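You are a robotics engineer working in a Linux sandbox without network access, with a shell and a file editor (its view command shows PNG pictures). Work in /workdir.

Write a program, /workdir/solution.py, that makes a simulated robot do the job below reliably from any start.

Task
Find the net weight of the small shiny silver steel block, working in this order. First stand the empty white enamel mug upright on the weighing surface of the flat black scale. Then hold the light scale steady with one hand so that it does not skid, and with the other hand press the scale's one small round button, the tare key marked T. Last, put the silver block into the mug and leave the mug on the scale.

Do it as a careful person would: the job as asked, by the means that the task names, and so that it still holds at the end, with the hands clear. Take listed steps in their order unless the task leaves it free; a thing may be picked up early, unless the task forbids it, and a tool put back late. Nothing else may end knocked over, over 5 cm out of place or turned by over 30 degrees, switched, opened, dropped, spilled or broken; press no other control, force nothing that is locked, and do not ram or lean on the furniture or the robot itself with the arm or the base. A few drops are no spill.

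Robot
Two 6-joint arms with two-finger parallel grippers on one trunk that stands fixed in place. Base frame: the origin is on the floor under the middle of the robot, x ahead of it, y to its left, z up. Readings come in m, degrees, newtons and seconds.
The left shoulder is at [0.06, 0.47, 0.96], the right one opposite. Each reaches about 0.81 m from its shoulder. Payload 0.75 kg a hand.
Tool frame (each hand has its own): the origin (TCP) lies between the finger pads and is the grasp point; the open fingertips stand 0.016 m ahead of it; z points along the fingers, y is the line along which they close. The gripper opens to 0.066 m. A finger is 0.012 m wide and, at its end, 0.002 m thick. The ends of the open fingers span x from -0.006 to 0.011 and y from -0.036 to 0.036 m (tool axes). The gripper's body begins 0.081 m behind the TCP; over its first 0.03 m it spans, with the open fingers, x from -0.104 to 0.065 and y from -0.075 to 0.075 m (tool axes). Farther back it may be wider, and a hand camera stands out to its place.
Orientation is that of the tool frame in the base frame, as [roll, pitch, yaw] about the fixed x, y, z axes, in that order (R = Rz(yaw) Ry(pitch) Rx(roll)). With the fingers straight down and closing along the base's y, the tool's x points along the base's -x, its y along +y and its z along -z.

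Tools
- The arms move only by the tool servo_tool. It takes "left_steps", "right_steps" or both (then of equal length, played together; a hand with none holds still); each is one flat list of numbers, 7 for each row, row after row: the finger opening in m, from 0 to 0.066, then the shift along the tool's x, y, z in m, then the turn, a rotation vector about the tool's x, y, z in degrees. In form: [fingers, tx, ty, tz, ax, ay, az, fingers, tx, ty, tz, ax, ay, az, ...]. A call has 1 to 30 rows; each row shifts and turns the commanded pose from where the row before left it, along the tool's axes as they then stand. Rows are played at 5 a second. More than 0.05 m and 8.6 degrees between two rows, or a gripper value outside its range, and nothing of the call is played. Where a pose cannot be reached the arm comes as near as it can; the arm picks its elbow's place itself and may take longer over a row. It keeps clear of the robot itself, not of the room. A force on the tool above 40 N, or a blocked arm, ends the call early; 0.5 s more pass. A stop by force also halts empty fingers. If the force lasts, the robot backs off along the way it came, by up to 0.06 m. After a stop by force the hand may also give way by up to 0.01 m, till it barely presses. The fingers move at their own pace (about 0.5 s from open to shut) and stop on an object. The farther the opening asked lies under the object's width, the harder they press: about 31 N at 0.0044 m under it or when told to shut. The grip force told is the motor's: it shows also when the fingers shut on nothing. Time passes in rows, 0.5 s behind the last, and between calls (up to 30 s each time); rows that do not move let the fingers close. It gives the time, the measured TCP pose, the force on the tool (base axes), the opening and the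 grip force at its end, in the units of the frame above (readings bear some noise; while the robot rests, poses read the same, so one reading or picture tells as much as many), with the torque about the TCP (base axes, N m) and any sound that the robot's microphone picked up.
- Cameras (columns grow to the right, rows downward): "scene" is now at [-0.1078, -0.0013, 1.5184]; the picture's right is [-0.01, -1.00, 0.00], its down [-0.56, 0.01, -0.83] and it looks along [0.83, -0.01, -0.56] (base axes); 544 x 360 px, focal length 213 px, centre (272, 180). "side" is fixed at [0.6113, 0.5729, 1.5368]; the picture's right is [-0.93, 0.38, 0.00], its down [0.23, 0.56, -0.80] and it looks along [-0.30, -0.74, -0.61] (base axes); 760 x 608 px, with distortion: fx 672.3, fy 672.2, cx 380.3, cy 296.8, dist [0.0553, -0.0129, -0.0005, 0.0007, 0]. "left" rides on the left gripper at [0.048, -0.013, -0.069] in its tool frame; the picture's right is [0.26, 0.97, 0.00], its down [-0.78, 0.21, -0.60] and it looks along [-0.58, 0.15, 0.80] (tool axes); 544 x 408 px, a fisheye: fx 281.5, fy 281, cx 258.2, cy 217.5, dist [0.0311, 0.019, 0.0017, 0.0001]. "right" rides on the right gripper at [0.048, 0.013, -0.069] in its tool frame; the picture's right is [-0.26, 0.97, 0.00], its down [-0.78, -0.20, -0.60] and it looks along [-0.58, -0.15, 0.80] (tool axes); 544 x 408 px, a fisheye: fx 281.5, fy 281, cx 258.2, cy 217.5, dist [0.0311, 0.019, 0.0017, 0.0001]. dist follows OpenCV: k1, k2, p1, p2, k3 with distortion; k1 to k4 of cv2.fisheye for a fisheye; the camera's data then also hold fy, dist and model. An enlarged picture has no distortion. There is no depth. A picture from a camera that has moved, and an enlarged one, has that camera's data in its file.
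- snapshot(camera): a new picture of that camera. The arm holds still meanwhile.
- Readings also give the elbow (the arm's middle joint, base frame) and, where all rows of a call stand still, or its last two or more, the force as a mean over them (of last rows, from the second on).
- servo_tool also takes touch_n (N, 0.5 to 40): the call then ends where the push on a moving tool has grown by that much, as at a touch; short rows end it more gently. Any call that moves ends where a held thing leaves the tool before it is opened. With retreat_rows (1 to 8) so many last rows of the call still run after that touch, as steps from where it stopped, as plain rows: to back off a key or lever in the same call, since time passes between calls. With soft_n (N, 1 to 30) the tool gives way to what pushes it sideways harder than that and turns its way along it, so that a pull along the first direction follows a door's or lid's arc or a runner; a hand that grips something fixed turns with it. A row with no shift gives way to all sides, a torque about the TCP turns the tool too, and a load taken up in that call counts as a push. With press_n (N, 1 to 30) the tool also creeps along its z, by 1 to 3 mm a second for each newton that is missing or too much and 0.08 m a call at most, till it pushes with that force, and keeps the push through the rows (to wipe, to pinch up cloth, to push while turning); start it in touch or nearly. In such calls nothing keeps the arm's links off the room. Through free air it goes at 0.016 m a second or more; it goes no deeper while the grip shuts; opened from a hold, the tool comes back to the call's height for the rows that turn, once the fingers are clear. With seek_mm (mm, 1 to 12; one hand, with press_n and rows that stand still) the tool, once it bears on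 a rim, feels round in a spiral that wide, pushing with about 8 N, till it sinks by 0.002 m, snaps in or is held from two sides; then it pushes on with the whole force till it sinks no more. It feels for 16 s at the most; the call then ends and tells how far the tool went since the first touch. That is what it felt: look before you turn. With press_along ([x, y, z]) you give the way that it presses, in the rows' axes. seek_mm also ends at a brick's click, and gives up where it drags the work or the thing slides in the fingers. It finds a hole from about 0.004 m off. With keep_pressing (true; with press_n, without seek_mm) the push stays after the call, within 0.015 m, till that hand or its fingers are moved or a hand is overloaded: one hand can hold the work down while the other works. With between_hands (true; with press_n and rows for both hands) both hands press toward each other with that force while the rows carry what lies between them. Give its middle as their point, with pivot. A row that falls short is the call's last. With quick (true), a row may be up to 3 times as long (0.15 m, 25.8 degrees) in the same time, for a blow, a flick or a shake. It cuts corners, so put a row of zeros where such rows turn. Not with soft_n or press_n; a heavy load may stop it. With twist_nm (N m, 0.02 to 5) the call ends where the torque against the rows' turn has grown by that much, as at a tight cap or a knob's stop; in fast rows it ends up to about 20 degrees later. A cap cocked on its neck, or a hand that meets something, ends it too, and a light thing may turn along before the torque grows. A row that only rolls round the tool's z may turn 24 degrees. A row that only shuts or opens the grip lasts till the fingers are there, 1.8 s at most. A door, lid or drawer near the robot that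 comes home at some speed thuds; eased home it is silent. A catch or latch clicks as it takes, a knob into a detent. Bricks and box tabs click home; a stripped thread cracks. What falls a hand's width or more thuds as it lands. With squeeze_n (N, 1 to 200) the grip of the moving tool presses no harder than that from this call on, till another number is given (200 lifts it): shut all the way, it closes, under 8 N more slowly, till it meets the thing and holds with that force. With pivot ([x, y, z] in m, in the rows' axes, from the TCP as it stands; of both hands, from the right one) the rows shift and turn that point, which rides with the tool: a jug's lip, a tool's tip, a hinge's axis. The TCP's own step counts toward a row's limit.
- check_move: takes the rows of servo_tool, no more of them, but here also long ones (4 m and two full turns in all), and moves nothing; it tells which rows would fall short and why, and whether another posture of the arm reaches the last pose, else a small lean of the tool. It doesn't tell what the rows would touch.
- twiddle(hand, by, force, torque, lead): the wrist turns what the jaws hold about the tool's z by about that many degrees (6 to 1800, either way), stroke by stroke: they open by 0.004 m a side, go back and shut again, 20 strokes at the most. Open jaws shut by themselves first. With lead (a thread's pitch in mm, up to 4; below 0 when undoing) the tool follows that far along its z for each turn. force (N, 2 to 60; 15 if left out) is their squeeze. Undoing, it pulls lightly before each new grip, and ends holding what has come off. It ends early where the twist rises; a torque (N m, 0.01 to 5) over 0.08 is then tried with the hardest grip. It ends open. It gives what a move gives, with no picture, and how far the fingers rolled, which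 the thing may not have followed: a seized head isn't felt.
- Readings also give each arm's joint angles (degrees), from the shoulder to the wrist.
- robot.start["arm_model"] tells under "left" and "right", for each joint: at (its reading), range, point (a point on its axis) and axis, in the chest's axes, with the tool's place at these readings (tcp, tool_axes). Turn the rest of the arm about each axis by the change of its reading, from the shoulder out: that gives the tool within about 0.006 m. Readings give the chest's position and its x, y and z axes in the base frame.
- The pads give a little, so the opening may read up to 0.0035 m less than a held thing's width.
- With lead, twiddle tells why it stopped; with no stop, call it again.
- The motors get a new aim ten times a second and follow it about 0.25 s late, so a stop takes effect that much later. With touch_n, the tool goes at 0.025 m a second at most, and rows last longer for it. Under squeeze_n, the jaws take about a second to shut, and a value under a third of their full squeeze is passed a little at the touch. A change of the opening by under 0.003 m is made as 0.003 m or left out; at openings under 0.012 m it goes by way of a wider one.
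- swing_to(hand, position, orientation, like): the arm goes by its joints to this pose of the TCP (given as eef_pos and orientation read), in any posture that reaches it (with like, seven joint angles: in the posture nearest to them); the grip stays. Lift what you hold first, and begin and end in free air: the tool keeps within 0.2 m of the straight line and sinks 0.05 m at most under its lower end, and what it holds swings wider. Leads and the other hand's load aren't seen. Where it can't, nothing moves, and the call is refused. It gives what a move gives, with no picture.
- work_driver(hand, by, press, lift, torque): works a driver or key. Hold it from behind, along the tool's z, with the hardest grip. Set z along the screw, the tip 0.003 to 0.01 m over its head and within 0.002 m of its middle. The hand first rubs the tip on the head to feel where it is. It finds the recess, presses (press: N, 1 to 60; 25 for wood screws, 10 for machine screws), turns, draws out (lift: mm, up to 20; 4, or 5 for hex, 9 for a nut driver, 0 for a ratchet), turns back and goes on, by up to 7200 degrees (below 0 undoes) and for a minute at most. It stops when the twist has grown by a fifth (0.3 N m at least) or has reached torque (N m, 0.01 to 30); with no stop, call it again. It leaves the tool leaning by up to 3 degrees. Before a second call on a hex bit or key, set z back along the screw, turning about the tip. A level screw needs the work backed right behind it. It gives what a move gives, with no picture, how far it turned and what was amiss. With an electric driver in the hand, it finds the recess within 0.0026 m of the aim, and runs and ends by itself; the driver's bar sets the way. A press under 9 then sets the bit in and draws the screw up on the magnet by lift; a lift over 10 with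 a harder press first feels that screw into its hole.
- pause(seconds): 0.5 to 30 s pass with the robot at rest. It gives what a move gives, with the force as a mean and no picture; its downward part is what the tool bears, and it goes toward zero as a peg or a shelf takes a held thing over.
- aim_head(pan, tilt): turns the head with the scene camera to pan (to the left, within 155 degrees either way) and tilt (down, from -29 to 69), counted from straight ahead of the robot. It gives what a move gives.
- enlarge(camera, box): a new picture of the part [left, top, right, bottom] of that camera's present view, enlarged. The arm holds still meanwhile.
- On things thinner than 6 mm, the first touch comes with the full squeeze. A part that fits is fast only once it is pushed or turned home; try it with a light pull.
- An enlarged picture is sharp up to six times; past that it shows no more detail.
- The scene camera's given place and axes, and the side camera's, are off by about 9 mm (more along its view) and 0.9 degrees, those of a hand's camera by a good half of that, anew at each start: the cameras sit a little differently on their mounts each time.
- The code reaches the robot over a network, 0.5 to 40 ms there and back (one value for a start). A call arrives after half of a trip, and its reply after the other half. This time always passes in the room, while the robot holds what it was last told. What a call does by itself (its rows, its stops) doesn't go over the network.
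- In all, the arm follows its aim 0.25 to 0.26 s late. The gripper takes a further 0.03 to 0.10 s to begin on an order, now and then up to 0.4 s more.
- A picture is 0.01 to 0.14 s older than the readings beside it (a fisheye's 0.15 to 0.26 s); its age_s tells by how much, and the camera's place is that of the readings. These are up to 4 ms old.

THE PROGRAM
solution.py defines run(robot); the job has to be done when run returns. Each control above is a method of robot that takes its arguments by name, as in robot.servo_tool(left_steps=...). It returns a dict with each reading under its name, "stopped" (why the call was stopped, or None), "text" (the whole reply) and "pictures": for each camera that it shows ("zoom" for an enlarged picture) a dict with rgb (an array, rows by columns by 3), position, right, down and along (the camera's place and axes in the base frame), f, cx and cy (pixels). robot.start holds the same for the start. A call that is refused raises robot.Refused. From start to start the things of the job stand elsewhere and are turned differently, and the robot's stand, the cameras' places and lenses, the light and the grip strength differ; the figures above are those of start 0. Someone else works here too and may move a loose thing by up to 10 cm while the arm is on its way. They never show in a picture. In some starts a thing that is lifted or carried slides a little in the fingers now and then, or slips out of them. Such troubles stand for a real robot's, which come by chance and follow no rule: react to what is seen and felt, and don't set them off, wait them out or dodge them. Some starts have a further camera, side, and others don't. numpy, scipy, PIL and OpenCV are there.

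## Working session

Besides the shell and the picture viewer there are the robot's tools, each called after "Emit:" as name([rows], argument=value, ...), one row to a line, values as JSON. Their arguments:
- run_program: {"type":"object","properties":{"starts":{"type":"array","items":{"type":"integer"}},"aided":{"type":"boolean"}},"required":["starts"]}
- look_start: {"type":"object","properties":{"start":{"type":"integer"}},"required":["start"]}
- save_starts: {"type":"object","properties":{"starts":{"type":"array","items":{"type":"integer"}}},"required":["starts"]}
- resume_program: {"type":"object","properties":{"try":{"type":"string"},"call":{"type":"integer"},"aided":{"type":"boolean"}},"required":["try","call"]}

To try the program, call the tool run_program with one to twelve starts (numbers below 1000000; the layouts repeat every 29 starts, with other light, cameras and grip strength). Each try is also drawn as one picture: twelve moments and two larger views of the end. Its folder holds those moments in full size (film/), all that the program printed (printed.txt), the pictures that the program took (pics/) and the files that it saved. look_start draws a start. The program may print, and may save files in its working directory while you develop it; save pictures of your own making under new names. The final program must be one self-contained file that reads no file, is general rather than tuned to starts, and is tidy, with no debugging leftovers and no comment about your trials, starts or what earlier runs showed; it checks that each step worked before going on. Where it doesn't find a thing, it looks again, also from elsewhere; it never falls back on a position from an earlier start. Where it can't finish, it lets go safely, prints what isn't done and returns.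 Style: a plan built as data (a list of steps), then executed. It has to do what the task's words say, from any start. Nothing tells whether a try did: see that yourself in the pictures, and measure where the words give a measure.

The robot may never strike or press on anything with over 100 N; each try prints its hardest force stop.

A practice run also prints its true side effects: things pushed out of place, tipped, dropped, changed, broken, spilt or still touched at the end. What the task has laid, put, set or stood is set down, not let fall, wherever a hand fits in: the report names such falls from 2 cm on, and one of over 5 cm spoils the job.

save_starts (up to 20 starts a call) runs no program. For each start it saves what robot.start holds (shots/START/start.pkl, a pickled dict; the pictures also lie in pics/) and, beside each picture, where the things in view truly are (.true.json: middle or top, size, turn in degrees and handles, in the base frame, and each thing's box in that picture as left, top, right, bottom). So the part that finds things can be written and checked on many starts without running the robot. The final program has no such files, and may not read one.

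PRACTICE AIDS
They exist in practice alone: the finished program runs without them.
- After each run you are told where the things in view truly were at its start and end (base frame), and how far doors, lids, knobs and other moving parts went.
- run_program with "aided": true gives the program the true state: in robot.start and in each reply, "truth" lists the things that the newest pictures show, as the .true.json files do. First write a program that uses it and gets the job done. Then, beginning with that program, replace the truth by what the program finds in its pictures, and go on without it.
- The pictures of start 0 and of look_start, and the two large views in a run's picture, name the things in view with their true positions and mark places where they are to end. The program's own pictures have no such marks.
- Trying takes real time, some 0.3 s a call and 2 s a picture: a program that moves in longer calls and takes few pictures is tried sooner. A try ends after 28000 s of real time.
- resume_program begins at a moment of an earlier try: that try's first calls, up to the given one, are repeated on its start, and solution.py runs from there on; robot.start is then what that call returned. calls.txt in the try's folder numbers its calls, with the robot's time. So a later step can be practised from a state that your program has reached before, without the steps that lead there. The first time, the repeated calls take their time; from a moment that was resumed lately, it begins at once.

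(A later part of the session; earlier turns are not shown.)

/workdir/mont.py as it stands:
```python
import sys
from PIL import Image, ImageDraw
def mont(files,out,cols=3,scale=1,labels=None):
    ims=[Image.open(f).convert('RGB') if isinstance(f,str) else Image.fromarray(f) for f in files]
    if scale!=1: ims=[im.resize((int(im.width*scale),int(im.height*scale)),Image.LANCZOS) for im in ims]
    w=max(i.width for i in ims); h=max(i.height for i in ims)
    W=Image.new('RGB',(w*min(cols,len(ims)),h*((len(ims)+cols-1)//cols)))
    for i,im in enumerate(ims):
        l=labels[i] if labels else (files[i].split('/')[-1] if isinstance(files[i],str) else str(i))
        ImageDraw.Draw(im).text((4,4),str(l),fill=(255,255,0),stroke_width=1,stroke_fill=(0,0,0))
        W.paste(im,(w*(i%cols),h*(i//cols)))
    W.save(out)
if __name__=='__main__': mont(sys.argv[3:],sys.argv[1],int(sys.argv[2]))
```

Emit:
run_program(starts=[1024,1025,1026,1027,1028,1029,1030,1031,1032,1033,1034,1035])

```text
start 1024: the program ran to its end; ended at 348 s after 255 calls; force stops 0; side effects: none; picture: runs/038_start1024/film.png
truly, at the start (base frame, m): enamel mug middle [0.505, -0.089, 0.94], turned 74.0 degrees; parts scale pan top [0.575, 0.107, 0.918], turned 97.0 degrees; parts scale middle [0.593, 0.109, 0.909], turned 97.0 degrees; parts scale tare button middle [0.672, 0.174, 0.919], slid to -0.0 (shut 0.0, open 0.002); steel spacer block middle [0.425, 0.223, 0.907], turned -9.0 degrees; dial gauge plunger middle [0.65, -0.29, 1.054], slid to -0.0 (shut 0.0, open 0.03); tinned lug on a board middle [0.5, -0.37, 0.911], turned -90.0 degrees
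truly, at the end (base frame, m): enamel mug middle [0.562, 0.105, 0.958], turned 87.0 degrees; parts scale pan top [0.575, 0.107, 0.918], turned 97.0 degrees; parts scale middle [0.593, 0.109, 0.909], turned 97.0 degrees; parts scale tare button middle [0.672, 0.174, 0.919], slid to -0.0 (shut 0.0, open 0.002); steel spacer block middle [0.557, 0.087, 0.929], turned -54.0 degrees; powder coated bracket middle [0.44, 0.55, 0.917], turned 100.0 degrees; wire splice with sleeve middle [0.5, -0.55, 0.907], turned 100.0 degrees; tinned lug on a board middle [0.5, -0.37, 0.911], turned -90.0 degrees; gummed carburetor middle [0.52, 0.65, 0.926], turned 105.0 degrees; solder spool middle [0.6, -0.403, 0.914], turned -90.0 degrees
truly, parts that move: parts scale tare button slides from 0 (shut) to 2 (open) mm: -0 at the start, -0 to 1.8 on the way, -0 at the end; dial gauge plunger slides from 0 (shut) to 30 (open) mm: -0 at the start, -0 to -0 on the way, -0 at the end; paint shaker switch turns from 0 (shut) to 50 (open) degrees: -0 at the start, -0 to -0 on the way, -0 at the end; screwdriver drawer slides from 0 (shut) to 328 (open) mm: -0 at the start, -0 to -0 on the way, -0 at the end; soldering station dial turns from 0 (shut) to 200 (open) degrees: 0 at the start, 0 to 0 on the way, 0 at the end; tape drawer slides from 0 (shut) to 328 (open) mm: 0 at the start, 0 to 0 on the way, 0 at the end; paint shaker cradle turns from -40 (shut) to 40 (open) degrees: -40 at the start, -40 to -40 on the way, -40 at the end; ultrasonic cleaner switch turns from 0 (shut) to 50 (open) degrees: -0 at the start, -0 to -0 on the way, -0 at the end
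Trying to hold the scale and press its tare key: the mug has been moved
Done; the display shows a net weight of 140 g.

start 1025: the program ran to its end; ended at 289 s after 206 calls; force stops 0; side effects: none; picture: runs/038_start1025/film.png
truly, at the start (base frame, m): enamel mug middle [0.429, -0.018, 0.94], turned -54.0 degrees; parts scale pan top [0.524, 0.265, 0.918], turned -105.0 degrees; parts scale middle [0.507, 0.27, 0.909], turned -105.0 degrees; hydraulic shop press middle [-2.18, -0.37, 0.765], turned 90.0 degrees; parts scale tare button middle [0.41, 0.239, 0.919], slid to -0.0 (shut 0.0, open 0.002); steel spacer block middle [0.327, 0.115, 0.907], turned 71.0 degrees; wire splice with sleeve middle [0.4, -0.45, 0.907], turned 100.0 degrees; tapper spindle middle [0.46, -0.71, 1.06], slid to 0.0 (shut 0.0, open 0.012); tinned lug on a board middle [0.4, -0.27, 0.911], turned -90.0 degrees; tapper crank middle [0.46, -0.769, 1.151], turned to 0.0 degrees (shut 0.0, open 4320.0); solder spool middle [0.5, -0.303, 0.914], turned -90.0 degrees; dial gauge plunger middle [0.55, -0.19, 1.054], slid to -0.0 (shut 0.0, open 0.03); finishing rag middle [0.533, 0.464, 0.902], its own corners [[0.613, 0.428, 0.901], [0.609, 0.428, 0.903], [0.46, 0.431, 0.901], [0.457, 0.434, 0.901]], 55% lying open; powder coated bracket middle [0.34, 0.65, 0.917], turned 100.0 degrees; marker drawer middle [0.476, -0.548, 0.765], slid to 0.0 (shut 0.0, open 0.328); dial gauge stand middle [0.563, -0.19, 0.995], turned -90.0 degrees
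truly, at the end (base frame, m): enamel mug middle [0.527, 0.224, 0.958], turned -66.0 degrees; parts scale pan top [0.518, 0.236, 0.918], turned -105.0 degrees; parts scale middle [0.501, 0.241, 0.909], turned -105.0 degrees; hydraulic shop press middle [-2.18, -0.37, 0.765], turned 90.0 degrees; parts scale tare button middle [0.403, 0.21, 0.919], slid to -0.0 (shut 0.0, open 0.002); steel spacer block middle [0.524, 0.232, 0.929], turned 129.0 degrees; wire splice with sleeve middle [0.4, -0.45, 0.907], turned 100.0 degrees; powder coated bracket middle [0.34, 0.65, 0.917], turned 100.0 degrees; tinned lug on a board middle [0.4, -0.27, 0.911], turned -90.0 degrees; tapper crank middle [0.46, -0.769, 1.151], turned to 0.0 degrees (shut 0.0, open 4320.0); finishing rag middle [0.533, 0.464, 0.902], its own corners [[0.613, 0.428, 0.901], [0.609, 0.428, 0.903], [0.46, 0.431, 0.901], [0.457, 0.434, 0.901]], 55% lying open; gummed carburetor middle [0.42, 0.75, 0.926], turned 105.0 degrees; solder spool middle [0.5, -0.303, 0.914], turned -90.0 degrees; dial gauge plunger middle [0.55, -0.19, 1.054], slid to -0.0 (shut 0.0, open 0.03)
truly, parts that move: parts scale tare button slides from 0 (shut) to 2 (open) mm: -0 at the start, -0 to 1.5 on the way, -0 at the end; tapper spindle slides from 0 (shut) to 12 (open) mm: 0 at the start, 0 to 0 on the way, 0 at the end; tapper crank turns from 0 (shut) to 4320 (open) degrees: 0 at the start, 0 to 0 on the way, 0 at the end; dial gauge plunger slides from 0 (shut) to 30 (open) mm: -0 at the start, -0 to -0 on the way, -0 at the end; marker drawer slides from 0 (shut) to 328 (open) mm: 0 at the start, 0 to 0 on the way, 0 at the end; paint shaker switch turns from 0 (shut) to 50 (open) degrees: -0 at the start, -0 to -0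 on the way, -0 at the end; paint shaker cradle turns from -40 (shut) to 40 (open) degrees: -40 at the start, -40 to -40 on the way, -40 at the end; ultrasonic cleaner switch turns from 0 (shut) to 50 (open) degrees: -0 at the start, -0 to -0 on the way, -0 at the end
Trying to put the block into the mug: the left arm was stopped: stopped in row 5 (left hand): the held thing left the tool; the commanded pose is now the measured one
Trying to put the block into the mug: the fingers met something on their way to the block
Done; the display shows a net weight of 140 g.

start 1026: the program ran to its end; ended at 241 s after 174 calls; force stops 0; side effects: none; picture: runs/038_start1026/film.png
truly, at the start (base frame, m): enamel mug middle [0.441, -0.176, 0.94], turned 83.0 degrees; parts scale pan top [0.527, 0.071, 0.918], turned -113.0 degrees; parts scale middle [0.51, 0.078, 0.909], turned -113.0 degrees; hydraulic shop press middle [-2.18, -0.57, 0.765], turned 90.0 degrees; parts scale tare button middle [0.409, 0.06, 0.919], slid to -0.0 (shut 0.0, open 0.002); steel spacer block middle [0.314, 0.027, 0.907], turned 153.0 degrees; dial gauge plunger middle [0.55, -0.39, 1.054], slid to -0.0 (shut 0.0, open 0.03); finishing rag middle [0.533, 0.264, 0.902], its own corners [[0.613, 0.228, 0.901], [0.609, 0.228, 0.903], [0.46, 0.231, 0.901], [0.457, 0.234, 0.901]], 55% lying open; powder coated bracket middle [0.34, 0.45, 0.917], turned 100.0 degrees; tinned lug on a board middle [0.4, -0.47, 0.911], turned -90.0 degrees
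truly, at the end (base frame, m): enamel mug middle [0.524, 0.08, 0.958], turned 124.0 degrees; parts scale pan top [0.527, 0.071, 0.918], turned -113.0 degrees; parts scale middle [0.51, 0.078, 0.909], turned -113.0 degrees; hydraulic shop press middle [-2.18, -0.57, 0.765], turned 90.0 degrees; parts scale tare button middle [0.41, 0.06, 0.919], slid to -0.0 (shut 0.0, open 0.002); steel spacer block middle [0.545, 0.055, 0.942], turned -43.0 degrees; powder coated bracket middle [0.34, 0.45, 0.917], turned 100.0 degrees; tinned lug on a board middle [0.4, -0.47, 0.911], turned -90.0 degrees; gummed carburetor middle [0.42, 0.55, 0.926], turned 105.0 degrees; dial gauge plunger middle [0.55, -0.39, 1.054], slid to -0.0 (shut 0.0, open 0.03); wire splice with sleeve middle [0.4, -0.65, 0.907], turned 100.0 degrees; solder spool middle [0.5, -0.503, 0.914], turned -90.0 degrees; dial gauge stand middle [0.563, -0.39, 0.995], turned -90.0 degrees; finishing rag middle [0.533, 0.264, 0.902], its own corners [[0.613, 0.228, 0.901], [0.609, 0.228, 0.903], [0.46, 0.231, 0.901], [0.457, 0.234, 0.901]], 55% lying open; rusty coat hook middle [0.4, 0.8, 0.919], turned 110.0 degrees
truly, parts that move: parts scale tare button slides from 0 (shut) to 2 (open) mm: -0 at the start, -0 to 1 on the way, -0 at the end; dial gauge plunger slides from 0 (shut) to 30 (open) mm: -0 at the start, -0 to -0 on the way, -0 at the end; paint shaker switch turns from 0 (shut) to 50 (open) degrees: -0 at the start, -0 to -0 on the way, -0 at the end; paint shaker cradle turns from -40 (shut) to 40 (open) degrees: -40 at the start, -40 to -40 on the way, -40 at the end; tape drawer slides from 0 (shut) to 328 (open) mm: 0 at the start, 0 to 0 on the way, 0 at the end; ultrasonic cleaner switch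 turns from 0 (shut) to 50 (open) degrees: -0 at the start, -0 to -0 on the way, -0 at the end; screwdriver drawer slides from 0 (shut) to 328 (open) mm: -0 at the start, -0 to -0 on the way, -0 at the end; soldering station dial turns from 0 (shut) to 200 (open) degrees: 0 at the start, 0 to 0 on the way, 0 at the end
Done; the display shows a net weight of 140 g.

start 1027: the program ran to its end; ended at 216 s after 160 calls; force stops 0; side effects: none; picture: runs/038_start1027/film.png
truly, at the start (base frame, m): enamel mug middle [0.331, -0.121, 0.94], turned 159.0 degrees; parts scale pan top [0.501, 0.093, 0.918], turned 90.0 degrees; parts scale middle [0.519, 0.093, 0.909], turned 90.0 degrees; hydraulic shop press middle [-2.18, -0.57, 0.765], turned 90.0 degrees; parts scale tare button middle [0.605, 0.148, 0.919], slid to -0.0 (shut 0.0, open 0.002); steel spacer block middle [0.363, 0.148, 0.907], turned -140.0 degrees; tinned lug on a board middle [0.4, -0.47, 0.911], turned -90.0 degrees; dial gauge plunger middle [0.55, -0.39, 1.054], slid to -0.0 (shut 0.0, open 0.03); solder spool middle [0.5, -0.503, 0.914], turned -90.0 degrees; wire splice with sleeve middle [0.4, -0.65, 0.907], turned 100.0 degrees; dial gauge stand middle [0.563, -0.39, 0.995], turned -90.0 degrees; finishing rag middle [0.533, 0.264, 0.902], its own corners [[0.613, 0.228, 0.901], [0.609, 0.228, 0.903], [0.46, 0.231, 0.901], [0.457, 0.234, 0.901]], 55% lying open; powder coated bracket middle [0.34, 0.45, 0.917], turned 100.0 degrees
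truly, at the end (base frame, m): enamel mug middle [0.484, 0.079, 0.958], turned -133.0 degrees; parts scale pan top [0.501, 0.093, 0.918], turned 90.0 degrees; parts scale middle [0.519, 0.093, 0.909], turned 90.0 degrees; hydraulic shop press middle [-2.18, -0.57, 0.765], turned 90.0 degrees; parts scale tare button middle [0.605, 0.148, 0.919], slid to -0.0 (shut 0.0, open 0.002); steel spacer block middle [0.505, 0.078, 0.943], turned -38.0 degrees; powder coated bracket middle [0.34, 0.45, 0.917], turned 100.0 degrees; tinned lug on a board middle [0.4, -0.47, 0.911], turned -90.0 degrees; gummed carburetor middle [0.42, 0.55, 0.926], turned 105.0 degrees; dial gauge plunger middle [0.55, -0.39, 1.054], slid to -0.0 (shut 0.0, open 0.03); wire splice with sleeve middle [0.4, -0.65, 0.907], turned 100.0 degrees; solder spool middle [0.5, -0.503, 0.914], turned -90.0 degrees; dial gauge stand middle [0.563, -0.39, 0.995], turned -90.0 degrees; finishing rag middle [0.533, 0.264, 0.902], its own corners [[0.613, 0.228, 0.901], [0.609, 0.228, 0.903], [0.46, 0.231, 0.901], [0.457, 0.234, 0.901]], 55% lying open; rusty coat hook middle [0.4, 0.8, 0.919], turned 110.0 degrees
truly, parts that move: parts scale tare button slides from 0 (shut) to 2 (open) mm: -0 at the start, -0 to 1 on the way, -0 at the end; dial gauge plunger slides from 0 (shut) to 30 (open) mm: -0 at the start, -0 to -0 on the way, -0 at the end; paint shaker switch turns from 0 (shut) to 50 (open) degrees: -0 at the start, -0 to -0 on the way, -0 at the end; ultrasonic cleaner switch turns from 0 (shut) to 50 (open) degrees: -0 at the start, -0 to -0 on the way, -0 at the end; tape drawer slides from 0 (shut) to 328 (open) mm: 0 at the start, 0 to 0 on the way, 0 at the end; paint shaker cradle turns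 from -40 (shut) to 40 (open) degrees: -40 at the start, -40 to -40 on the way, -40 at the end; screwdriver drawer slides from 0 (shut) to 328 (open) mm: -0 at the start, -0 to -0 on the way, -0 at the end; soldering station dial turns from 0 (shut) to 200 (open) degrees: 0 at the start, 0 to 0 on the way, 0 at the end
Done; the display shows a net weight of 140 g.

start 1028: the program ran to its end; ended at 321 s after 228 calls; force stops 0; side effects: none; picture: runs/038_start1028/film.png
truly, at the start (base frame, m): enamel mug middle [0.43, -0.133, 0.94], turned -178.0 degrees; parts scale pan top [0.359, 0.103, 0.918], turned 90.0 degrees; parts scale middle [0.377, 0.103, 0.909], turned 90.0 degrees; parts scale tare button middle [0.463, 0.158, 0.919], slid to -0.0 (shut 0.0, open 0.002); steel spacer block middle [0.314, -0.052, 0.907], turned 19.0 degrees; finishing rag middle [0.533, 0.264, 0.902], its own corners [[0.613, 0.228, 0.901], [0.609, 0.228, 0.903], [0.46, 0.231, 0.901], [0.457, 0.234, 0.901]], 55% lying open; powder coated bracket middle [0.34, 0.45, 0.917], turned 100.0 degrees
truly, at the end (base frame, m): enamel mug middle [0.344, 0.088, 0.958], turned -179.0 degrees; parts scale pan top [0.359, 0.103, 0.918], turned 90.0 degrees; parts scale middle [0.377, 0.103, 0.909], turned 90.0 degrees; parts scale tare button middle [0.463, 0.158, 0.919], slid to -0.0 (shut 0.0, open 0.002); steel spacer block middle [0.366, 0.103, 0.942], turned -104.0 degrees; powder coated bracket middle [0.34, 0.45, 0.917], turned 100.0 degrees; tinned lug on a board middle [0.4, -0.47, 0.911], turned -90.0 degrees; gummed carburetor middle [0.42, 0.55, 0.926], turned 105.0 degrees; dial gauge plunger middle [0.55, -0.39, 1.054], slid to -0.0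 (shut 0.0, open 0.03); wire splice with sleeve middle [0.4, -0.65, 0.907], turned 100.0 degrees; solder spool middle [0.5, -0.503, 0.914], turned -90.0 degrees; dial gauge stand middle [0.563, -0.39, 0.995], turned -90.0 degrees; finishing rag middle [0.533, 0.264, 0.902], its own corners [[0.613, 0.228, 0.901], [0.609, 0.228, 0.903], [0.46, 0.231, 0.901], [0.457, 0.234, 0.901]], 55% lying open; rusty coat hook middle [0.4, 0.8, 0.919], turned 110.0 degrees
truly, parts that move: parts scale tare button slides from 0 (shut) to 2 (open) mm: -0 at the start, -0 to 1.1 on the way, -0 at the end; dial gauge plunger slides from 0 (shut) to 30 (open) mm: -0 at the start, -0 to -0 on the way, -0 at the end; paint shaker switch turns from 0 (shut) to 50 (open) degrees: -0 at the start, -0 to -0 on the way, -0 at the end; tape drawer slides from 0 (shut) to 328 (open) mm: 0 at the start, 0 to 0 on the way, 0 at the end; paint shaker cradle turns from -40 (shut) to 40 (open) degrees: -40 at the start, -40 to -40 on the way, -40 at the end; screwdriver drawer slides from 0 (shut) to 328 (open) mm: -0 at the start, -0 to -0 on the way, -0 at the end; soldering station dial turns from 0 (shut) to 200 (open) degrees: 0 at the start, 0 to 0 on the way, 0 at the end; ultrasonic cleaner switch turns from 0 (shut) to 50 (open) degrees: -0 at the start, -0 to -0 on the way, -0 at the end
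Trying to hold the scale and press its tare key: the mug has been moved
Done; the display shows a net weight of 140 g.

start 1029: the program ran to its end; ended at 254 s after 196 calls; force stops 0; side effects: none; picture: runs/038_start1029/film.png
truly, at the start (base frame, m): enamel mug middle [0.404, -0.164, 0.94], turned -127.0 degrees; parts scale pan top [0.531, 0.086, 0.918], turned 91.0 degrees; parts scale middle [0.549, 0.086, 0.909], turned 91.0 degrees; hydraulic shop press middle [-2.13, -0.57, 0.765], turned 90.0 degrees; parts scale tare button middle [0.634, 0.142, 0.919], slid to -0.0 (shut 0.0, open 0.002); steel spacer block middle [0.365, 0.119, 0.907], turned -105.0 degrees; tinned lug on a board middle [0.45, -0.47, 0.911], turned -90.0 degrees; dial gauge plunger middle [0.6, -0.39, 1.054], slid to -0.0 (shut 0.0, open 0.03); wire splice with sleeve middle [0.45, -0.65, 0.907], turned 100.0 degrees; solder spool middle [0.55, -0.503, 0.914], turned -90.0 degrees; powder coated bracket middle [0.39, 0.45, 0.917], turned 100.0 degrees; finishing rag middle [0.583, 0.264, 0.902], its own corners [[0.663, 0.228, 0.901], [0.659, 0.228, 0.903], [0.51, 0.231, 0.901], [0.507, 0.234, 0.901]], 55% lying open; dial gauge stand middle [0.613, -0.39, 0.995], turned -90.0 degrees
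truly, at the end (base frame, m): enamel mug middle [0.509, 0.07, 0.958], turned -155.0 degrees; parts scale pan top [0.531, 0.086, 0.918], turned 91.0 degrees; parts scale middle [0.549, 0.086, 0.909], turned 91.0 degrees; hydraulic shop press middle [-2.13, -0.57, 0.765], turned 90.0 degrees; parts scale tare button middle [0.634, 0.142, 0.919], slid to -0.0 (shut 0.0, open 0.002); steel spacer block middle [0.53, 0.058, 0.942], turned 103.0 degrees; powder coated bracket middle [0.39, 0.45, 0.917], turned 100.0 degrees; tinned lug on a board middle [0.45, -0.47, 0.911], turned -90.0 degrees; gummed carburetor middle [0.47, 0.55, 0.926], turned 105.0 degrees; wire splice with sleeve middle [0.45, -0.65, 0.907], turned 100.0 degrees; dial gauge plunger middle [0.6, -0.39, 1.054], slid to -0.0 (shut 0.0, open 0.03); solder spool middle [0.55, -0.503, 0.914], turned -90.0 degrees; dial gauge stand middle [0.613, -0.39, 0.995], turned -90.0 degrees
truly, parts that move: parts scale tare button slides from 0 (shut) to 2 (open) mm: -0 at the start, -0 to 1.6 on the way, -0 at the end; dial gauge plunger slides from 0 (shut) to 30 (open) mm: -0 at the start, -0 to -0 on the way, -0 at the end; paint shaker switch turns from 0 (shut) to 50 (open) degrees: -0 at the start, -0 to -0 on the way, -0 at the end; tape drawer slides from 0 (shut) to 328 (open) mm: 0 at the start, 0 to 0 on the way, 0 at the end; paint shaker cradle turns from -40 (shut) to 40 (open) degrees: -40 at the start, -40 to -40 on the way, -40 at the end; screwdriver drawer slides from 0 (shut) to 328 (open) mm: -0 at the start, -0 to -0 on the way, -0 at the end; soldering station dial turns from 0 (shut) to 200 (open) degrees: 0 at the start, 0 to 0 on the way, 0 at the end; ultrasonic cleaner switch turns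 from 0 (shut) to 50 (open) degrees: -0 at the start, -0 to -0 on the way, -0 at the end
Done; the display shows a net weight of 140 g.

start 1030: the program ran to its end; ended at 625 s after 407 calls; force stops 0; side effects: none; picture: runs/038_start1030/film.png
truly, at the start (base frame, m): enamel mug middle [0.51, -0.097, 0.94], turned 64.0 degrees; parts scale pan top [0.531, 0.194, 0.918], turned -56.0 degrees; parts scale middle [0.516, 0.184, 0.909], turned -56.0 degrees; parts scale tare button middle [0.476, 0.09, 0.919], slid to -0.0 (shut 0.0, open 0.002); steel spacer block middle [0.474, 0.013, 0.907], turned 140.0 degrees; dial gauge plunger middle [0.65, -0.29, 1.054], slid to -0.0 (shut 0.0, open 0.03); tinned lug on a board middle [0.5, -0.37, 0.911], turned -90.0 degrees
truly, at the end (base frame, m): enamel mug middle [0.458, -0.084, 0.94], turned 69.0 degrees; parts scale pan top [0.531, 0.194, 0.918], turned -56.0 degrees; parts scale middle [0.516, 0.184, 0.909], turned -56.0 degrees; parts scale tare button middle [0.476, 0.09, 0.919], slid to -0.0 (shut 0.0, open 0.002); steel spacer block middle [0.474, 0.013, 0.907], turned 140.0 degrees; powder coated bracket middle [0.44, 0.55, 0.917], turned 100.0 degrees; wire splice with sleeve middle [0.5, -0.55, 0.907], turned 100.0 degrees; tinned lug on a board middle [0.5, -0.37, 0.911], turned -90.0 degrees; gummed carburetor middle [0.52, 0.65, 0.926], turned 105.0 degrees; solder spool middle [0.6, -0.403, 0.914], turned -90.0 degrees; dial gauge plunger middle [0.65, -0.29, 1.054], slid to -0.0 (shut 0.0, open 0.03)
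truly, parts that move: parts scale tare button slides from 0 (shut) to 2 (open) mm: -0 at the start, -0 to -0 on the way, -0 at the end; dial gauge plunger slides from 0 (shut) to 30 (open) mm: -0 at the start, -0 to -0 on the way, -0 at the end; paint shaker switch turns from 0 (shut) to 50 (open) degrees: -0 at the start, -0 to -0 on the way, -0 at the end; screwdriver drawer slides from 0 (shut) to 328 (open) mm: -0 at the start, -0 to -0 on the way, -0 at the end; soldering station dial turns from 0 (shut) to 200 (open) degrees: 0 at the start, 0 to 0 on the way, 0 at the end; tape drawer slides from 0 (shut) to 328 (open) mm: 0 at the start, 0 to 0 on the way, 0 at the end; ultrasonic cleaner switch turns from 0 (shut) to 50 (open) degrees: -0 at the start, -0 to -0 on the way, -0 at the end; paint shaker cradle turns from -40 (shut) to 40 (open) degrees: -40 at the start, -40 to -40 on the way, -40 at the end
Trying to stand the mug on the scale: the mug can't be brought to its place
Trying to stand the mug on the scale: the mug can't be brought to its place
Trying to stand the mug on the scale: the mug can't be brought to its place
Trying to stand the mug on the scale: the mug can't be brought to its place
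Trying to stand the mug on the scale: the mug can't be brought to its place
Trying to stand the mug on the scale: the mug can't be brought to its place
Trying to stand the mug on the scale: the mug can't be brought to its place
Trying to stand the mug on the scale: the mug can't be brought to its place
Trying to stand the mug on the scale: the mug can't be brought to its place
Not done: stand the mug on the scale; hold the scale and press its tare key; put the block into the mug

start 1031: the program ran to its end; ended at 229 s after 173 calls; force stops 0; side effects: none; picture: runs/038_start1031/film.png
truly, at the start (base frame, m): enamel mug middle [0.413, -0.131, 0.94], turned -88.0 degrees; parts scale pan top [0.554, 0.087, 0.918], turned -162.0 degrees; parts scale middle [0.548, 0.104, 0.909], turned -162.0 degrees; parts scale tare button middle [0.469, 0.169, 0.919], slid to -0.0 (shut 0.0, open 0.002); steel spacer block middle [0.368, 0.073, 0.907], turned -171.0 degrees; finishing rag middle [0.583, 0.314, 0.902], its own corners [[0.663, 0.279, 0.901], [0.659, 0.279, 0.903], [0.51, 0.281, 0.901], [0.507, 0.284, 0.901]], 55% lying open; powder coated bracket middle [0.39, 0.5, 0.917], turned 100.0 degrees; dial gauge plunger middle [0.6, -0.34, 1.054], slid to -0.0 (shut 0.0, open 0.03)
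truly, at the end (base frame, m): enamel mug middle [0.574, 0.09, 0.958], turned -7.0 degrees; parts scale pan top [0.555, 0.088, 0.918], turned -161.0 degrees; parts scale middle [0.549, 0.105, 0.909], turned -161.0 degrees; parts scale tare button middle [0.469, 0.169, 0.919], slid to -0.0 (shut 0.0, open 0.002); steel spacer block middle [0.549, 0.096, 0.929], turned 150.0 degrees; powder coated bracket middle [0.39, 0.5, 0.917], turned 100.0 degrees; tinned lug on a board middle [0.45, -0.42, 0.911], turned -90.0 degrees; gummed carburetor middle [0.47, 0.6, 0.926], turned 105.0 degrees; wire splice with sleeve middle [0.45, -0.6, 0.907], turned 100.0 degrees; dial gauge plunger middle [0.6, -0.34, 1.054], slid to -0.0 (shut 0.0, open 0.03); solder spool middle [0.55, -0.452, 0.914], turned -90.0 degrees; dial gauge stand middle [0.613, -0.34, 0.995], turned -90.0 degrees; finishing rag middle [0.583, 0.314, 0.902], its own corners [[0.663, 0.279, 0.901], [0.659, 0.279, 0.903], [0.51, 0.281, 0.901], [0.507, 0.284, 0.901]], 55% lying open
truly, parts that move: parts scale tare button slides from 0 (shut) to 2 (open) mm: -0 at the start, -0 to 1.8 on the way, -0 at the end; dial gauge plunger slides from 0 (shut) to 30 (open) mm: -0 at the start, -0 to -0 on the way, -0 at the end; paint shaker switch turns from 0 (shut) to 50 (open) degrees: -0 at the start, -0 to -0 on the way, -0 at the end; screwdriver drawer slides from 0 (shut) to 328 (open) mm: -0 at the start, -0 to -0 on the way, -0 at the end; tape drawer slides from 0 (shut) to 328 (open) mm: 0 at the start, 0 to 0 on the way, 0 at the end; paint shaker cradle turns from -40 (shut) to 40 (open) degrees: -40 at the start, -40 to -40 on the way, -40 at the end; soldering station dial turns from 0 (shut) to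 200 (open) degrees: 0 at the start, 0 to 0 on the way, 0 at the end; ultrasonic cleaner switch turns from 0 (shut) to 50 (open) degrees: -0 at the start, -0 to -0 on the way, -0 at the end
Done; the display shows a net weight of 140 g.

start 1032: the program ran to its end; ended at 705 s after 517 calls; force stops 0; side effects: none; picture: runs/038_start1032/film.png
truly, at the start (base frame, m): enamel mug middle [0.411, -0.183, 0.94], turned -75.0 degrees; parts scale pan top [0.515, 0.079, 0.918], turned 99.0 degrees; parts scale middle [0.533, 0.082, 0.909], turned 99.0 degrees; parts scale tare button middle [0.609, 0.15, 0.919], slid to -0.0 (shut 0.0, open 0.002); steel spacer block middle [0.388, -0.066, 0.907], turned 157.0 degrees; powder coated bracket middle [0.39, 0.45, 0.917], turned 100.0 degrees; gummed carburetor middle [0.47, 0.55, 0.926], turned 105.0 degrees; finishing rag middle [0.583, 0.264, 0.902], its own corners [[0.663, 0.229, 0.901], [0.659, 0.229, 0.903], [0.51, 0.231, 0.901], [0.507, 0.234, 0.901]], 55% lying open; rusty coat hook middle [0.45, 0.8, 0.919], turned 110.0 degrees
truly, at the end (base frame, m): enamel mug middle [0.493, 0.067, 0.958], turned -149.0 degrees; parts scale pan top [0.515, 0.079, 0.918], turned 99.0 degrees; parts scale middle [0.533, 0.082, 0.909], turned 99.0 degrees; parts scale tare button middle [0.609, 0.15, 0.919], slid to -0.0 (shut 0.0, open 0.002); steel spacer block middle [0.514, 0.057, 0.942], turned -77.0 degrees; powder coated bracket middle [0.39, 0.45, 0.917], turned 100.0 degrees; tinned lug on a board middle [0.45, -0.47, 0.911], turned -90.0 degrees; gummed carburetor middle [0.47, 0.55, 0.926], turned 105.0 degrees; wire splice with sleeve middle [0.45, -0.65, 0.907], turned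 100.0 degrees; dial gauge plunger middle [0.6, -0.39, 1.054], slid to -0.0 (shut 0.0, open 0.03); solder spool middle [0.55, -0.502, 0.914], turned -90.0 degrees; dial gauge stand middle [0.613, -0.39, 0.995], turned -90.0 degrees
truly, parts that move: parts scale tare button slides from 0 (shut) to 2 (open) mm: -0 at the start, -0 to 2 on the way, -0 at the end; dial gauge plunger slides from 0 (shut) to 30 (open) mm: -0 at the start, -0 to -0 on the way, -0 at the end; paint shaker switch turns from 0 (shut) to 50 (open) degrees: -0 at the start, -0 to -0 on the way, -0 at the end; tape drawer slides from 0 (shut) to 328 (open) mm: 0 at the start, 0 to 0 on the way, 0 at the end; paint shaker cradle turns from -40 (shut) to 40 (open) degrees: -40 at the start, -40 to -40 on the way, -40 at the end; screwdriver drawer slides from 0 (shut) to 328 (open) mm: -0 at the start, -0 to -0 on the way, -0 at the end; ultrasonic cleaner switch turns from 0 (shut) to 50 (open) degrees: -0 at the start, -0 to -0 on the way, -0 at the end; soldering station dial turns from 0 (shut) to 200 (open) degrees: 0 at the start, 0 to 0 on the way, 0 at the end
Trying to stand the mug on the scale: the mug can't be brought to its place
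Trying to stand the mug on the scale: the mug can't be brought to its place
Trying to stand the mug on the scale: the mug can't be brought to its place
Trying to stand the mug on the scale: the mug can't be brought to its place
Trying to stand the mug on the scale: the mug can't be brought to its place
Trying to stand the mug on the scale: the mug is not where it was
Trying to stand the mug on the scale: the mug can't be brought to its place
Trying to stand the mug on the scale: the mug can't be brought to its place
Done; the display shows a net weight of 140 g.

start 1033: the program ran to its end; ended at 415 s after 315 calls; force stops 0; side effects: none; picture: runs/038_start1033/film.png
truly, at the start (base frame, m): enamel mug middle [0.441, -0.182, 0.94], turned -120.0 degrees; parts scale pan top [0.539, 0.027, 0.918], turned 155.0 degrees; parts scale middle [0.547, 0.043, 0.909], turned 155.0 degrees; parts scale tare button middle [0.534, 0.144, 0.919], slid to -0.0 (shut 0.0, open 0.002); steel spacer block middle [0.373, 0.083, 0.907], turned -39.0 degrees; dial gauge plunger middle [0.6, -0.34, 1.054], slid to -0.0 (shut 0.0, open 0.03); tinned lug on a board middle [0.45, -0.42, 0.911], turned -90.0 degrees
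truly, at the end (base frame, m): enamel mug middle [0.547, 0.013, 0.958], turned -146.0 degrees; parts scale pan top [0.542, 0.027, 0.918], turned 155.0 degrees; parts scale middle [0.55, 0.044, 0.909], turned 155.0 degrees; parts scale tare button middle [0.536, 0.145, 0.919], slid to -0.0 (shut 0.0, open 0.002); steel spacer block middle [0.572, 0.009, 0.943], turned 139.0 degrees; powder coated bracket middle [0.39, 0.5, 0.917], turned 100.0 degrees; tinned lug on a board middle [0.45, -0.42, 0.911], turned -90.0 degrees; gummed carburetor middle [0.47, 0.6, 0.926], turned 105.0 degrees; wire splice with sleeve middle [0.45, -0.6, 0.907], turned 100.0 degrees; dial gauge plunger middle [0.6, -0.34, 1.054], slid to -0.0 (shut 0.0, open 0.03); solder spool middle [0.55, -0.453, 0.914], turned -90.0 degrees; dial gauge stand middle [0.613, -0.34, 0.995], turned -90.0 degrees; finishing rag middle [0.583, 0.314, 0.902], its own corners [[0.663, 0.278, 0.901], [0.659, 0.278, 0.903], [0.51, 0.281, 0.901], [0.507, 0.284, 0.901]], 55% lying open
truly, parts that move: parts scale tare button slides from 0 (shut) to 2 (open) mm: -0 at the start, -0 to 2 on the way, -0 at the end; dial gauge plunger slides from 0 (shut) to 30 (open) mm: -0 at the start, -0 to -0 on the way, -0 at the end; paint shaker switch turns from 0 (shut) to 50 (open) degrees: -0 at the start, -0 to -0 on the way, -0 at the end; screwdriver drawer slides from 0 (shut) to 328 (open) mm: -0 at the start, -0 to -0 on the way, -0 at the end; soldering station dial turns from 0 (shut) to 200 (open) degrees: 0 at the start, 0 to 0 on the way, 0 at the end; paint shaker cradle turns from -40 (shut) to 40 (open) degrees: -40 at the start, -40 to -40 on the way, -40 at the end; tape drawer slides from 0 (shut)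 to 328 (open) mm: 0 at the start, 0 to 0 on the way, 0 at the end; ultrasonic cleaner switch turns from 0 (shut) to 50 (open) degrees: -0 at the start, -0 to -0 on the way, -0 at the end
Trying to stand the mug on the scale: the mug is not where it was
Trying to stand the mug on the scale: the mug is not well in the fingers
Trying to put the block into the mug: the right arm was stopped: stopped in row 5 (right hand): the held thing left the tool; the commanded pose is now the measured one
Done; the display shows a net weight of 140 g.

start 1034: the program ran to its end; ended at 227 s after 155 calls; force stops 0; side effects: none; picture: runs/038_start1034/film.png
truly, at the start (base frame, m): enamel mug middle [0.372, -0.02, 0.94], turned 142.0 degrees; parts scale pan top [0.524, 0.17, 0.918], turned 176.0 degrees; parts scale middle [0.525, 0.188, 0.909], turned 176.0 degrees; hydraulic shop press middle [-2.18, -0.47, 0.765], turned 90.0 degrees; parts scale tare button middle [0.476, 0.278, 0.919], slid to -0.0 (shut 0.0, open 0.002); steel spacer block middle [0.382, 0.159, 0.907], turned -145.0 degrees; wire splice with sleeve middle [0.4, -0.55, 0.907], turned 100.0 degrees; tinned lug on a board middle [0.4, -0.37, 0.911], turned -90.0 degrees; dial gauge plunger middle [0.55, -0.29, 1.054], slid to -0.0 (shut 0.0, open 0.03); solder spool middle [0.5, -0.403, 0.914], turned -90.0 degrees; finishing rag middle [0.533, 0.364, 0.902], its own corners [[0.613, 0.328, 0.901], [0.609, 0.328, 0.903], [0.46, 0.331, 0.901], [0.457, 0.334, 0.901]], 55% lying open; powder coated bracket middle [0.34, 0.55, 0.917], turned 100.0 degrees; tapper spindle middle [0.46, -0.81, 1.06], slid to 0.0 (shut 0.0, open 0.012); dial gauge stand middle [0.563, -0.29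, 0.995], turned -90.0 degrees; tapper crank middle [0.46, -0.869, 1.151], turned to 0.0 degrees (shut 0.0, open 4320.0); tape drawer middle [0.476, 0.302, 0.765], slid to 0.0 (shut 0.0, open 0.328)
truly, at the end (base frame, m): enamel mug middle [0.513, 0.172, 0.958], turned -161.0 degrees; parts scale pan top [0.525, 0.172, 0.918], turned 176.0 degrees; parts scale middle [0.526, 0.19, 0.909], turned 176.0 degrees; hydraulic shop press middle [-2.18, -0.47, 0.765], turned 90.0 degrees; parts scale tare button middle [0.478, 0.28, 0.919], slid to -0.0 (shut 0.0, open 0.002); steel spacer block middle [0.531, 0.173, 0.929], turned -33.0 degrees; powder coated bracket middle [0.34, 0.55, 0.917], turned 100.0 degrees; wire splice with sleeve middle [0.4, -0.55, 0.907], turned 100.0 degrees; tinned lug on a board middle [0.4, -0.37, 0.911], turned -90.0 degrees; gummed carburetor middle [0.42, 0.65, 0.926], turned 105.0 degrees; solder spool middle [0.5, -0.403, 0.914], turned -90.0 degrees; dial gauge plunger middle [0.55, -0.29, 1.054], slid to -0.0 (shut 0.0, open 0.03); finishing rag middle [0.533, 0.364, 0.902], its own corners [[0.613, 0.328, 0.901], [0.609, 0.328, 0.903], [0.46, 0.331, 0.901], [0.457, 0.334, 0.901]], 55% lying open; tapper spindle middle [0.46, -0.81, 1.06], slid to 0.0 (shut 0.0, open 0.012); dial gauge stand middle [0.563, -0.29, 0.995], turned -90.0 degrees; tapper crank middle [0.46, -0.869, 1.151], turned to 0.0 degrees (shut 0.0, open 4320.0)
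truly, parts that move: parts scale tare button slides from 0 (shut) to 2 (open) mm: -0 at the start, -0 to 1.8 on the way, -0 at the end; dial gauge plunger slides from 0 (shut) to 30 (open) mm: -0 at the start, -0 to -0 on the way, -0 at the end; tapper spindle slides from 0 (shut) to 12 (open) mm: 0 at the start, 0 to 0 on the way, 0 at the end; tapper crank turns from 0 (shut) to 4320 (open) degrees: 0 at the start, 0 to 0 on the way, 0 at the end; tape drawer slides from 0 (shut) to 328 (open) mm: 0 at the start, 0 to 0 on the way, 0 at the end; paint shaker switch turns from 0 (shut) to 50 (open) degrees: -0 at the start, -0 to -0 on the way, -0 at the end; paint shaker cradle turns from -40 (shut) to 40 (open) degrees: -40 at the start, -40 to -40 on the way, -40 at the end; ultrasonic cleaner switch turns from 0 (shut) to 50 (open) degrees: -0 at the start, -0 to -0 on the way, -0 at the end
Trying to put the block into the mug: the block is not where it was
Done; the display shows a net weight of 140 g.

start 1035: the program ran to its end; ended at 411 s after 302 calls; force stops 0; side effects: none; picture: runs/038_start1035/film.png
truly, at the start (base frame, m): enamel mug middle [0.348, -0.019, 0.94], turned -170.0 degrees; parts scale pan top [0.503, 0.217, 0.918], turned 11.0 degrees; parts scale middle [0.506, 0.199, 0.909], turned 11.0 degrees; hydraulic shop press middle [-2.18, -0.47, 0.765], turned 90.0 degrees; parts scale tare button middle [0.577, 0.125, 0.919], slid to -0.0 (shut 0.0, open 0.002); steel spacer block middle [0.344, 0.098, 0.907], turned 107.0 degrees; wire splice with sleeve middle [0.4, -0.55, 0.907], turned 100.0 degrees; tinned lug on a board middle [0.4, -0.37, 0.911], turned -90.0 degrees; dial gauge plunger middle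 [0.55, -0.29, 1.054], slid to -0.0 (shut 0.0, open 0.03); solder spool middle [0.5, -0.403, 0.914], turned -90.0 degrees; dial gauge stand middle [0.563, -0.29, 0.995], turned -90.0 degrees; tapper spindle middle [0.46, -0.81, 1.06], slid to 0.0 (shut 0.0, open 0.012); finishing rag middle [0.533, 0.364, 0.902], its own corners [[0.613, 0.328, 0.901], [0.609, 0.328, 0.903], [0.46, 0.331, 0.901], [0.457, 0.334, 0.901]], 55% lying open; paint shaker switch middle [0.654, 0.11, 0.929], turned to -0.0 degrees (shut 0.0, open 50.0); tapper crank middle [0.46, -0.869, 1.151], turned to 0.0 degrees (shut 0.0, open 4320.0); powder coated bracket middle [0.34, 0.55, 0.917], turned 100.0 degrees
truly, at the end (base frame, m): enamel mug middle [0.474, 0.245, 0.958], turned 128.0 degrees; parts scale pan top [0.503, 0.217, 0.918], turned 11.0 degrees; parts scale middle [0.506, 0.199, 0.909], turned 11.0 degrees; hydraulic shop press middle [-2.18, -0.47, 0.765], turned 90.0 degrees; parts scale tare button middle [0.577, 0.125, 0.919], slid to -0.0 (shut 0.0, open 0.002); steel spacer block middle [0.483, 0.231, 0.929], turned 152.0 degrees; powder coated bracket middle [0.34, 0.55, 0.917], turned 100.0 degrees; wire splice with sleeve middle [0.4, -0.55, 0.907], turned 100.0 degrees; tinned lug on a board middle [0.4, -0.37, 0.911], turned -90.0 degrees; gummed carburetor middle [0.42, 0.65, 0.926], turned 105.0 degrees; solder spool middle [0.5, -0.403, 0.914], turned -90.0 degrees; dial gauge plunger middle [0.55, -0.29, 1.054], slid to -0.0 (shut 0.0, open 0.03); finishing rag middle [0.533, 0.364, 0.902], its own corners [[0.613, 0.328, 0.901], [0.609, 0.328, 0.903], [0.46, 0.331, 0.901], [0.457, 0.334, 0.901]], 55% lying open; tapper spindle middle [0.46, -0.81, 1.06],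 slid to 0.0 (shut 0.0, open 0.012); dial gauge stand middle [0.563, -0.29, 0.995], turned -90.0 degrees
truly, parts that move: parts scale tare button slides from 0 (shut) to 2 (open) mm: -0 at the start, -0 to 1.2 on the way, -0 at the end; dial gauge plunger slides from 0 (shut) to 30 (open) mm: -0 at the start, -0 to -0 on the way, -0 at the end; tapper spindle slides from 0 (shut) to 12 (open) mm: 0 at the start, 0 to 0 on the way, 0 at the end; paint shaker switch turns from 0 (shut) to 50 (open) degrees: -0 at the start, -0 to -0 on the way, -0 at the end; tapper crank turns from 0 (shut) to 4320 (open) degrees: 0 at the start, 0 to 0 on the way, 0 at the end; ultrasonic cleaner switch turns from 0 (shut) to 50 (open) degrees: -0 at the start, -0 to -0 on the way, -0 at the end; tape drawer slides from 0 (shut) to 328 (open) mm: 0 at the start, 0 to 0 on the way, 0 at the end; paint shaker cradle turns from -40 (shut) to 40 (open) degrees: -40 at the start, -40 to -40 on the way, -40 at the end
Trying to hold the scale and press its tare key: the mug has been moved
Trying to hold the scale and press its tare key: the key did not click
Done; the display shows a net weight of 140 g.
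```

```bash
cd /workdir && ls runs/038_start1030/pics | grep png | head -40 | tr '\n' ' '; echo; ls runs/038_start1032/pics | grep png | head -40 | tr '\n' ' '; cat rp.py
```

```text
000_left.png 000_right.png 000_scene.png 000_side.png 005_scene.png 006_zoom.png 011_right.png 016_right.png 021_right.png 032_zoom.png 049_left.png 054_left.png 060_zoom.png 065_right.png 070_right.png 076_right.png 087_zoom.png 105_left.png 110_left.png 116_zoom.png 120_right.png 125_right.png 130_right.png 140_zoom.png 156_left.png 160_left.png 166_zoom.png 171_right.png 175_right.png 180_right.png 189_zoom.png 206_left.png 210_left.png 216_zoom.png 220_right.png 225_right.png 229_right.png 239_zoom.png 254_left.png 258_left.png 
000_left.png 000_right.png 000_scene.png 000_side.png 004_scene.png 005_zoom.png 010_right.png 015_right.png 020_right.png 032_zoom.png 049_left.png 054_left.png 060_zoom.png 065_right.png 070_right.png 075_right.png 086_zoom.png 102_left.png 107_left.png 113_zoom.png 118_right.png 123_right.png 128_right.png 138_zoom.png 156_left.png 160_left.png 166_zoom.png 170_right.png 175_right.png 179_right.png 190_zoom.png 206_left.png 210_left.png 216_zoom.png 220_right.png 225_right.png 229_right.png 240_zoom.png 257_left.png 261_left.png # replay survey on saved zooms: rp.py RUN n1 n2 ...
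import sys,json,numpy as np,cv2
from PIL import Image
import lib; from lib import *
from mont import mont
np.set_printoptions(precision=1,suppress=True,linewidth=170)
def pic(run,name):
    d=json.load(open(f'{run}/pics/{name}.json')); d['rgb']=np.array(Image.open(f'{run}/pics/{name}.png').convert('RGB')); return d
if __name__=='__main__':
    run=sys.argv[1]; job=Job.__new__(Job); job.bench=Bench(); job.poor_looks=[]; ims=[]; lab=[]
    for n in sys.argv[2:]:
        p=pic(run,'%03d_zoom'%int(n)); v=View(p,camera_of(p))
        ok=job.find_scale(v,WORK_MIDDLE,WORK_SPAN); m=job.find_mug(v,WORK_MIDDLE,WORK_SPAN); b=job.bench
        S,M=b.poses['scale'],b.poses['mug']
        print(n,ok,m,'scale',S.p*1e3,'%.0f'%(S.yaw/DEG),'ev %.2f'%b.end_evidence,'mug',M.p*1e3,'off',(S.inverse()(M.p)-SCALE_PAN)*1e3,job.mug_stands())
        im=p['rgb'].copy()
        for P,K,c in((S,SCALE,(0,255,0)),(M,MUG,(255,0,255))):
            for u in v.project(P(np.vstack([e.points for e in K.edges]))): cv2.circle(im,(int(u[0]),int(u[1])),0,c,-1)
        u=v.project(S.p).astype(int); ims.append(cv2.resize(im[max(u[1]-70,0):u[1]+50,max(u[0]-80,0):u[0]+80],None,fx=2,fy=2)); lab.append(n)
    mont(ims,'/tmp/b.png',4,1,lab)
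```

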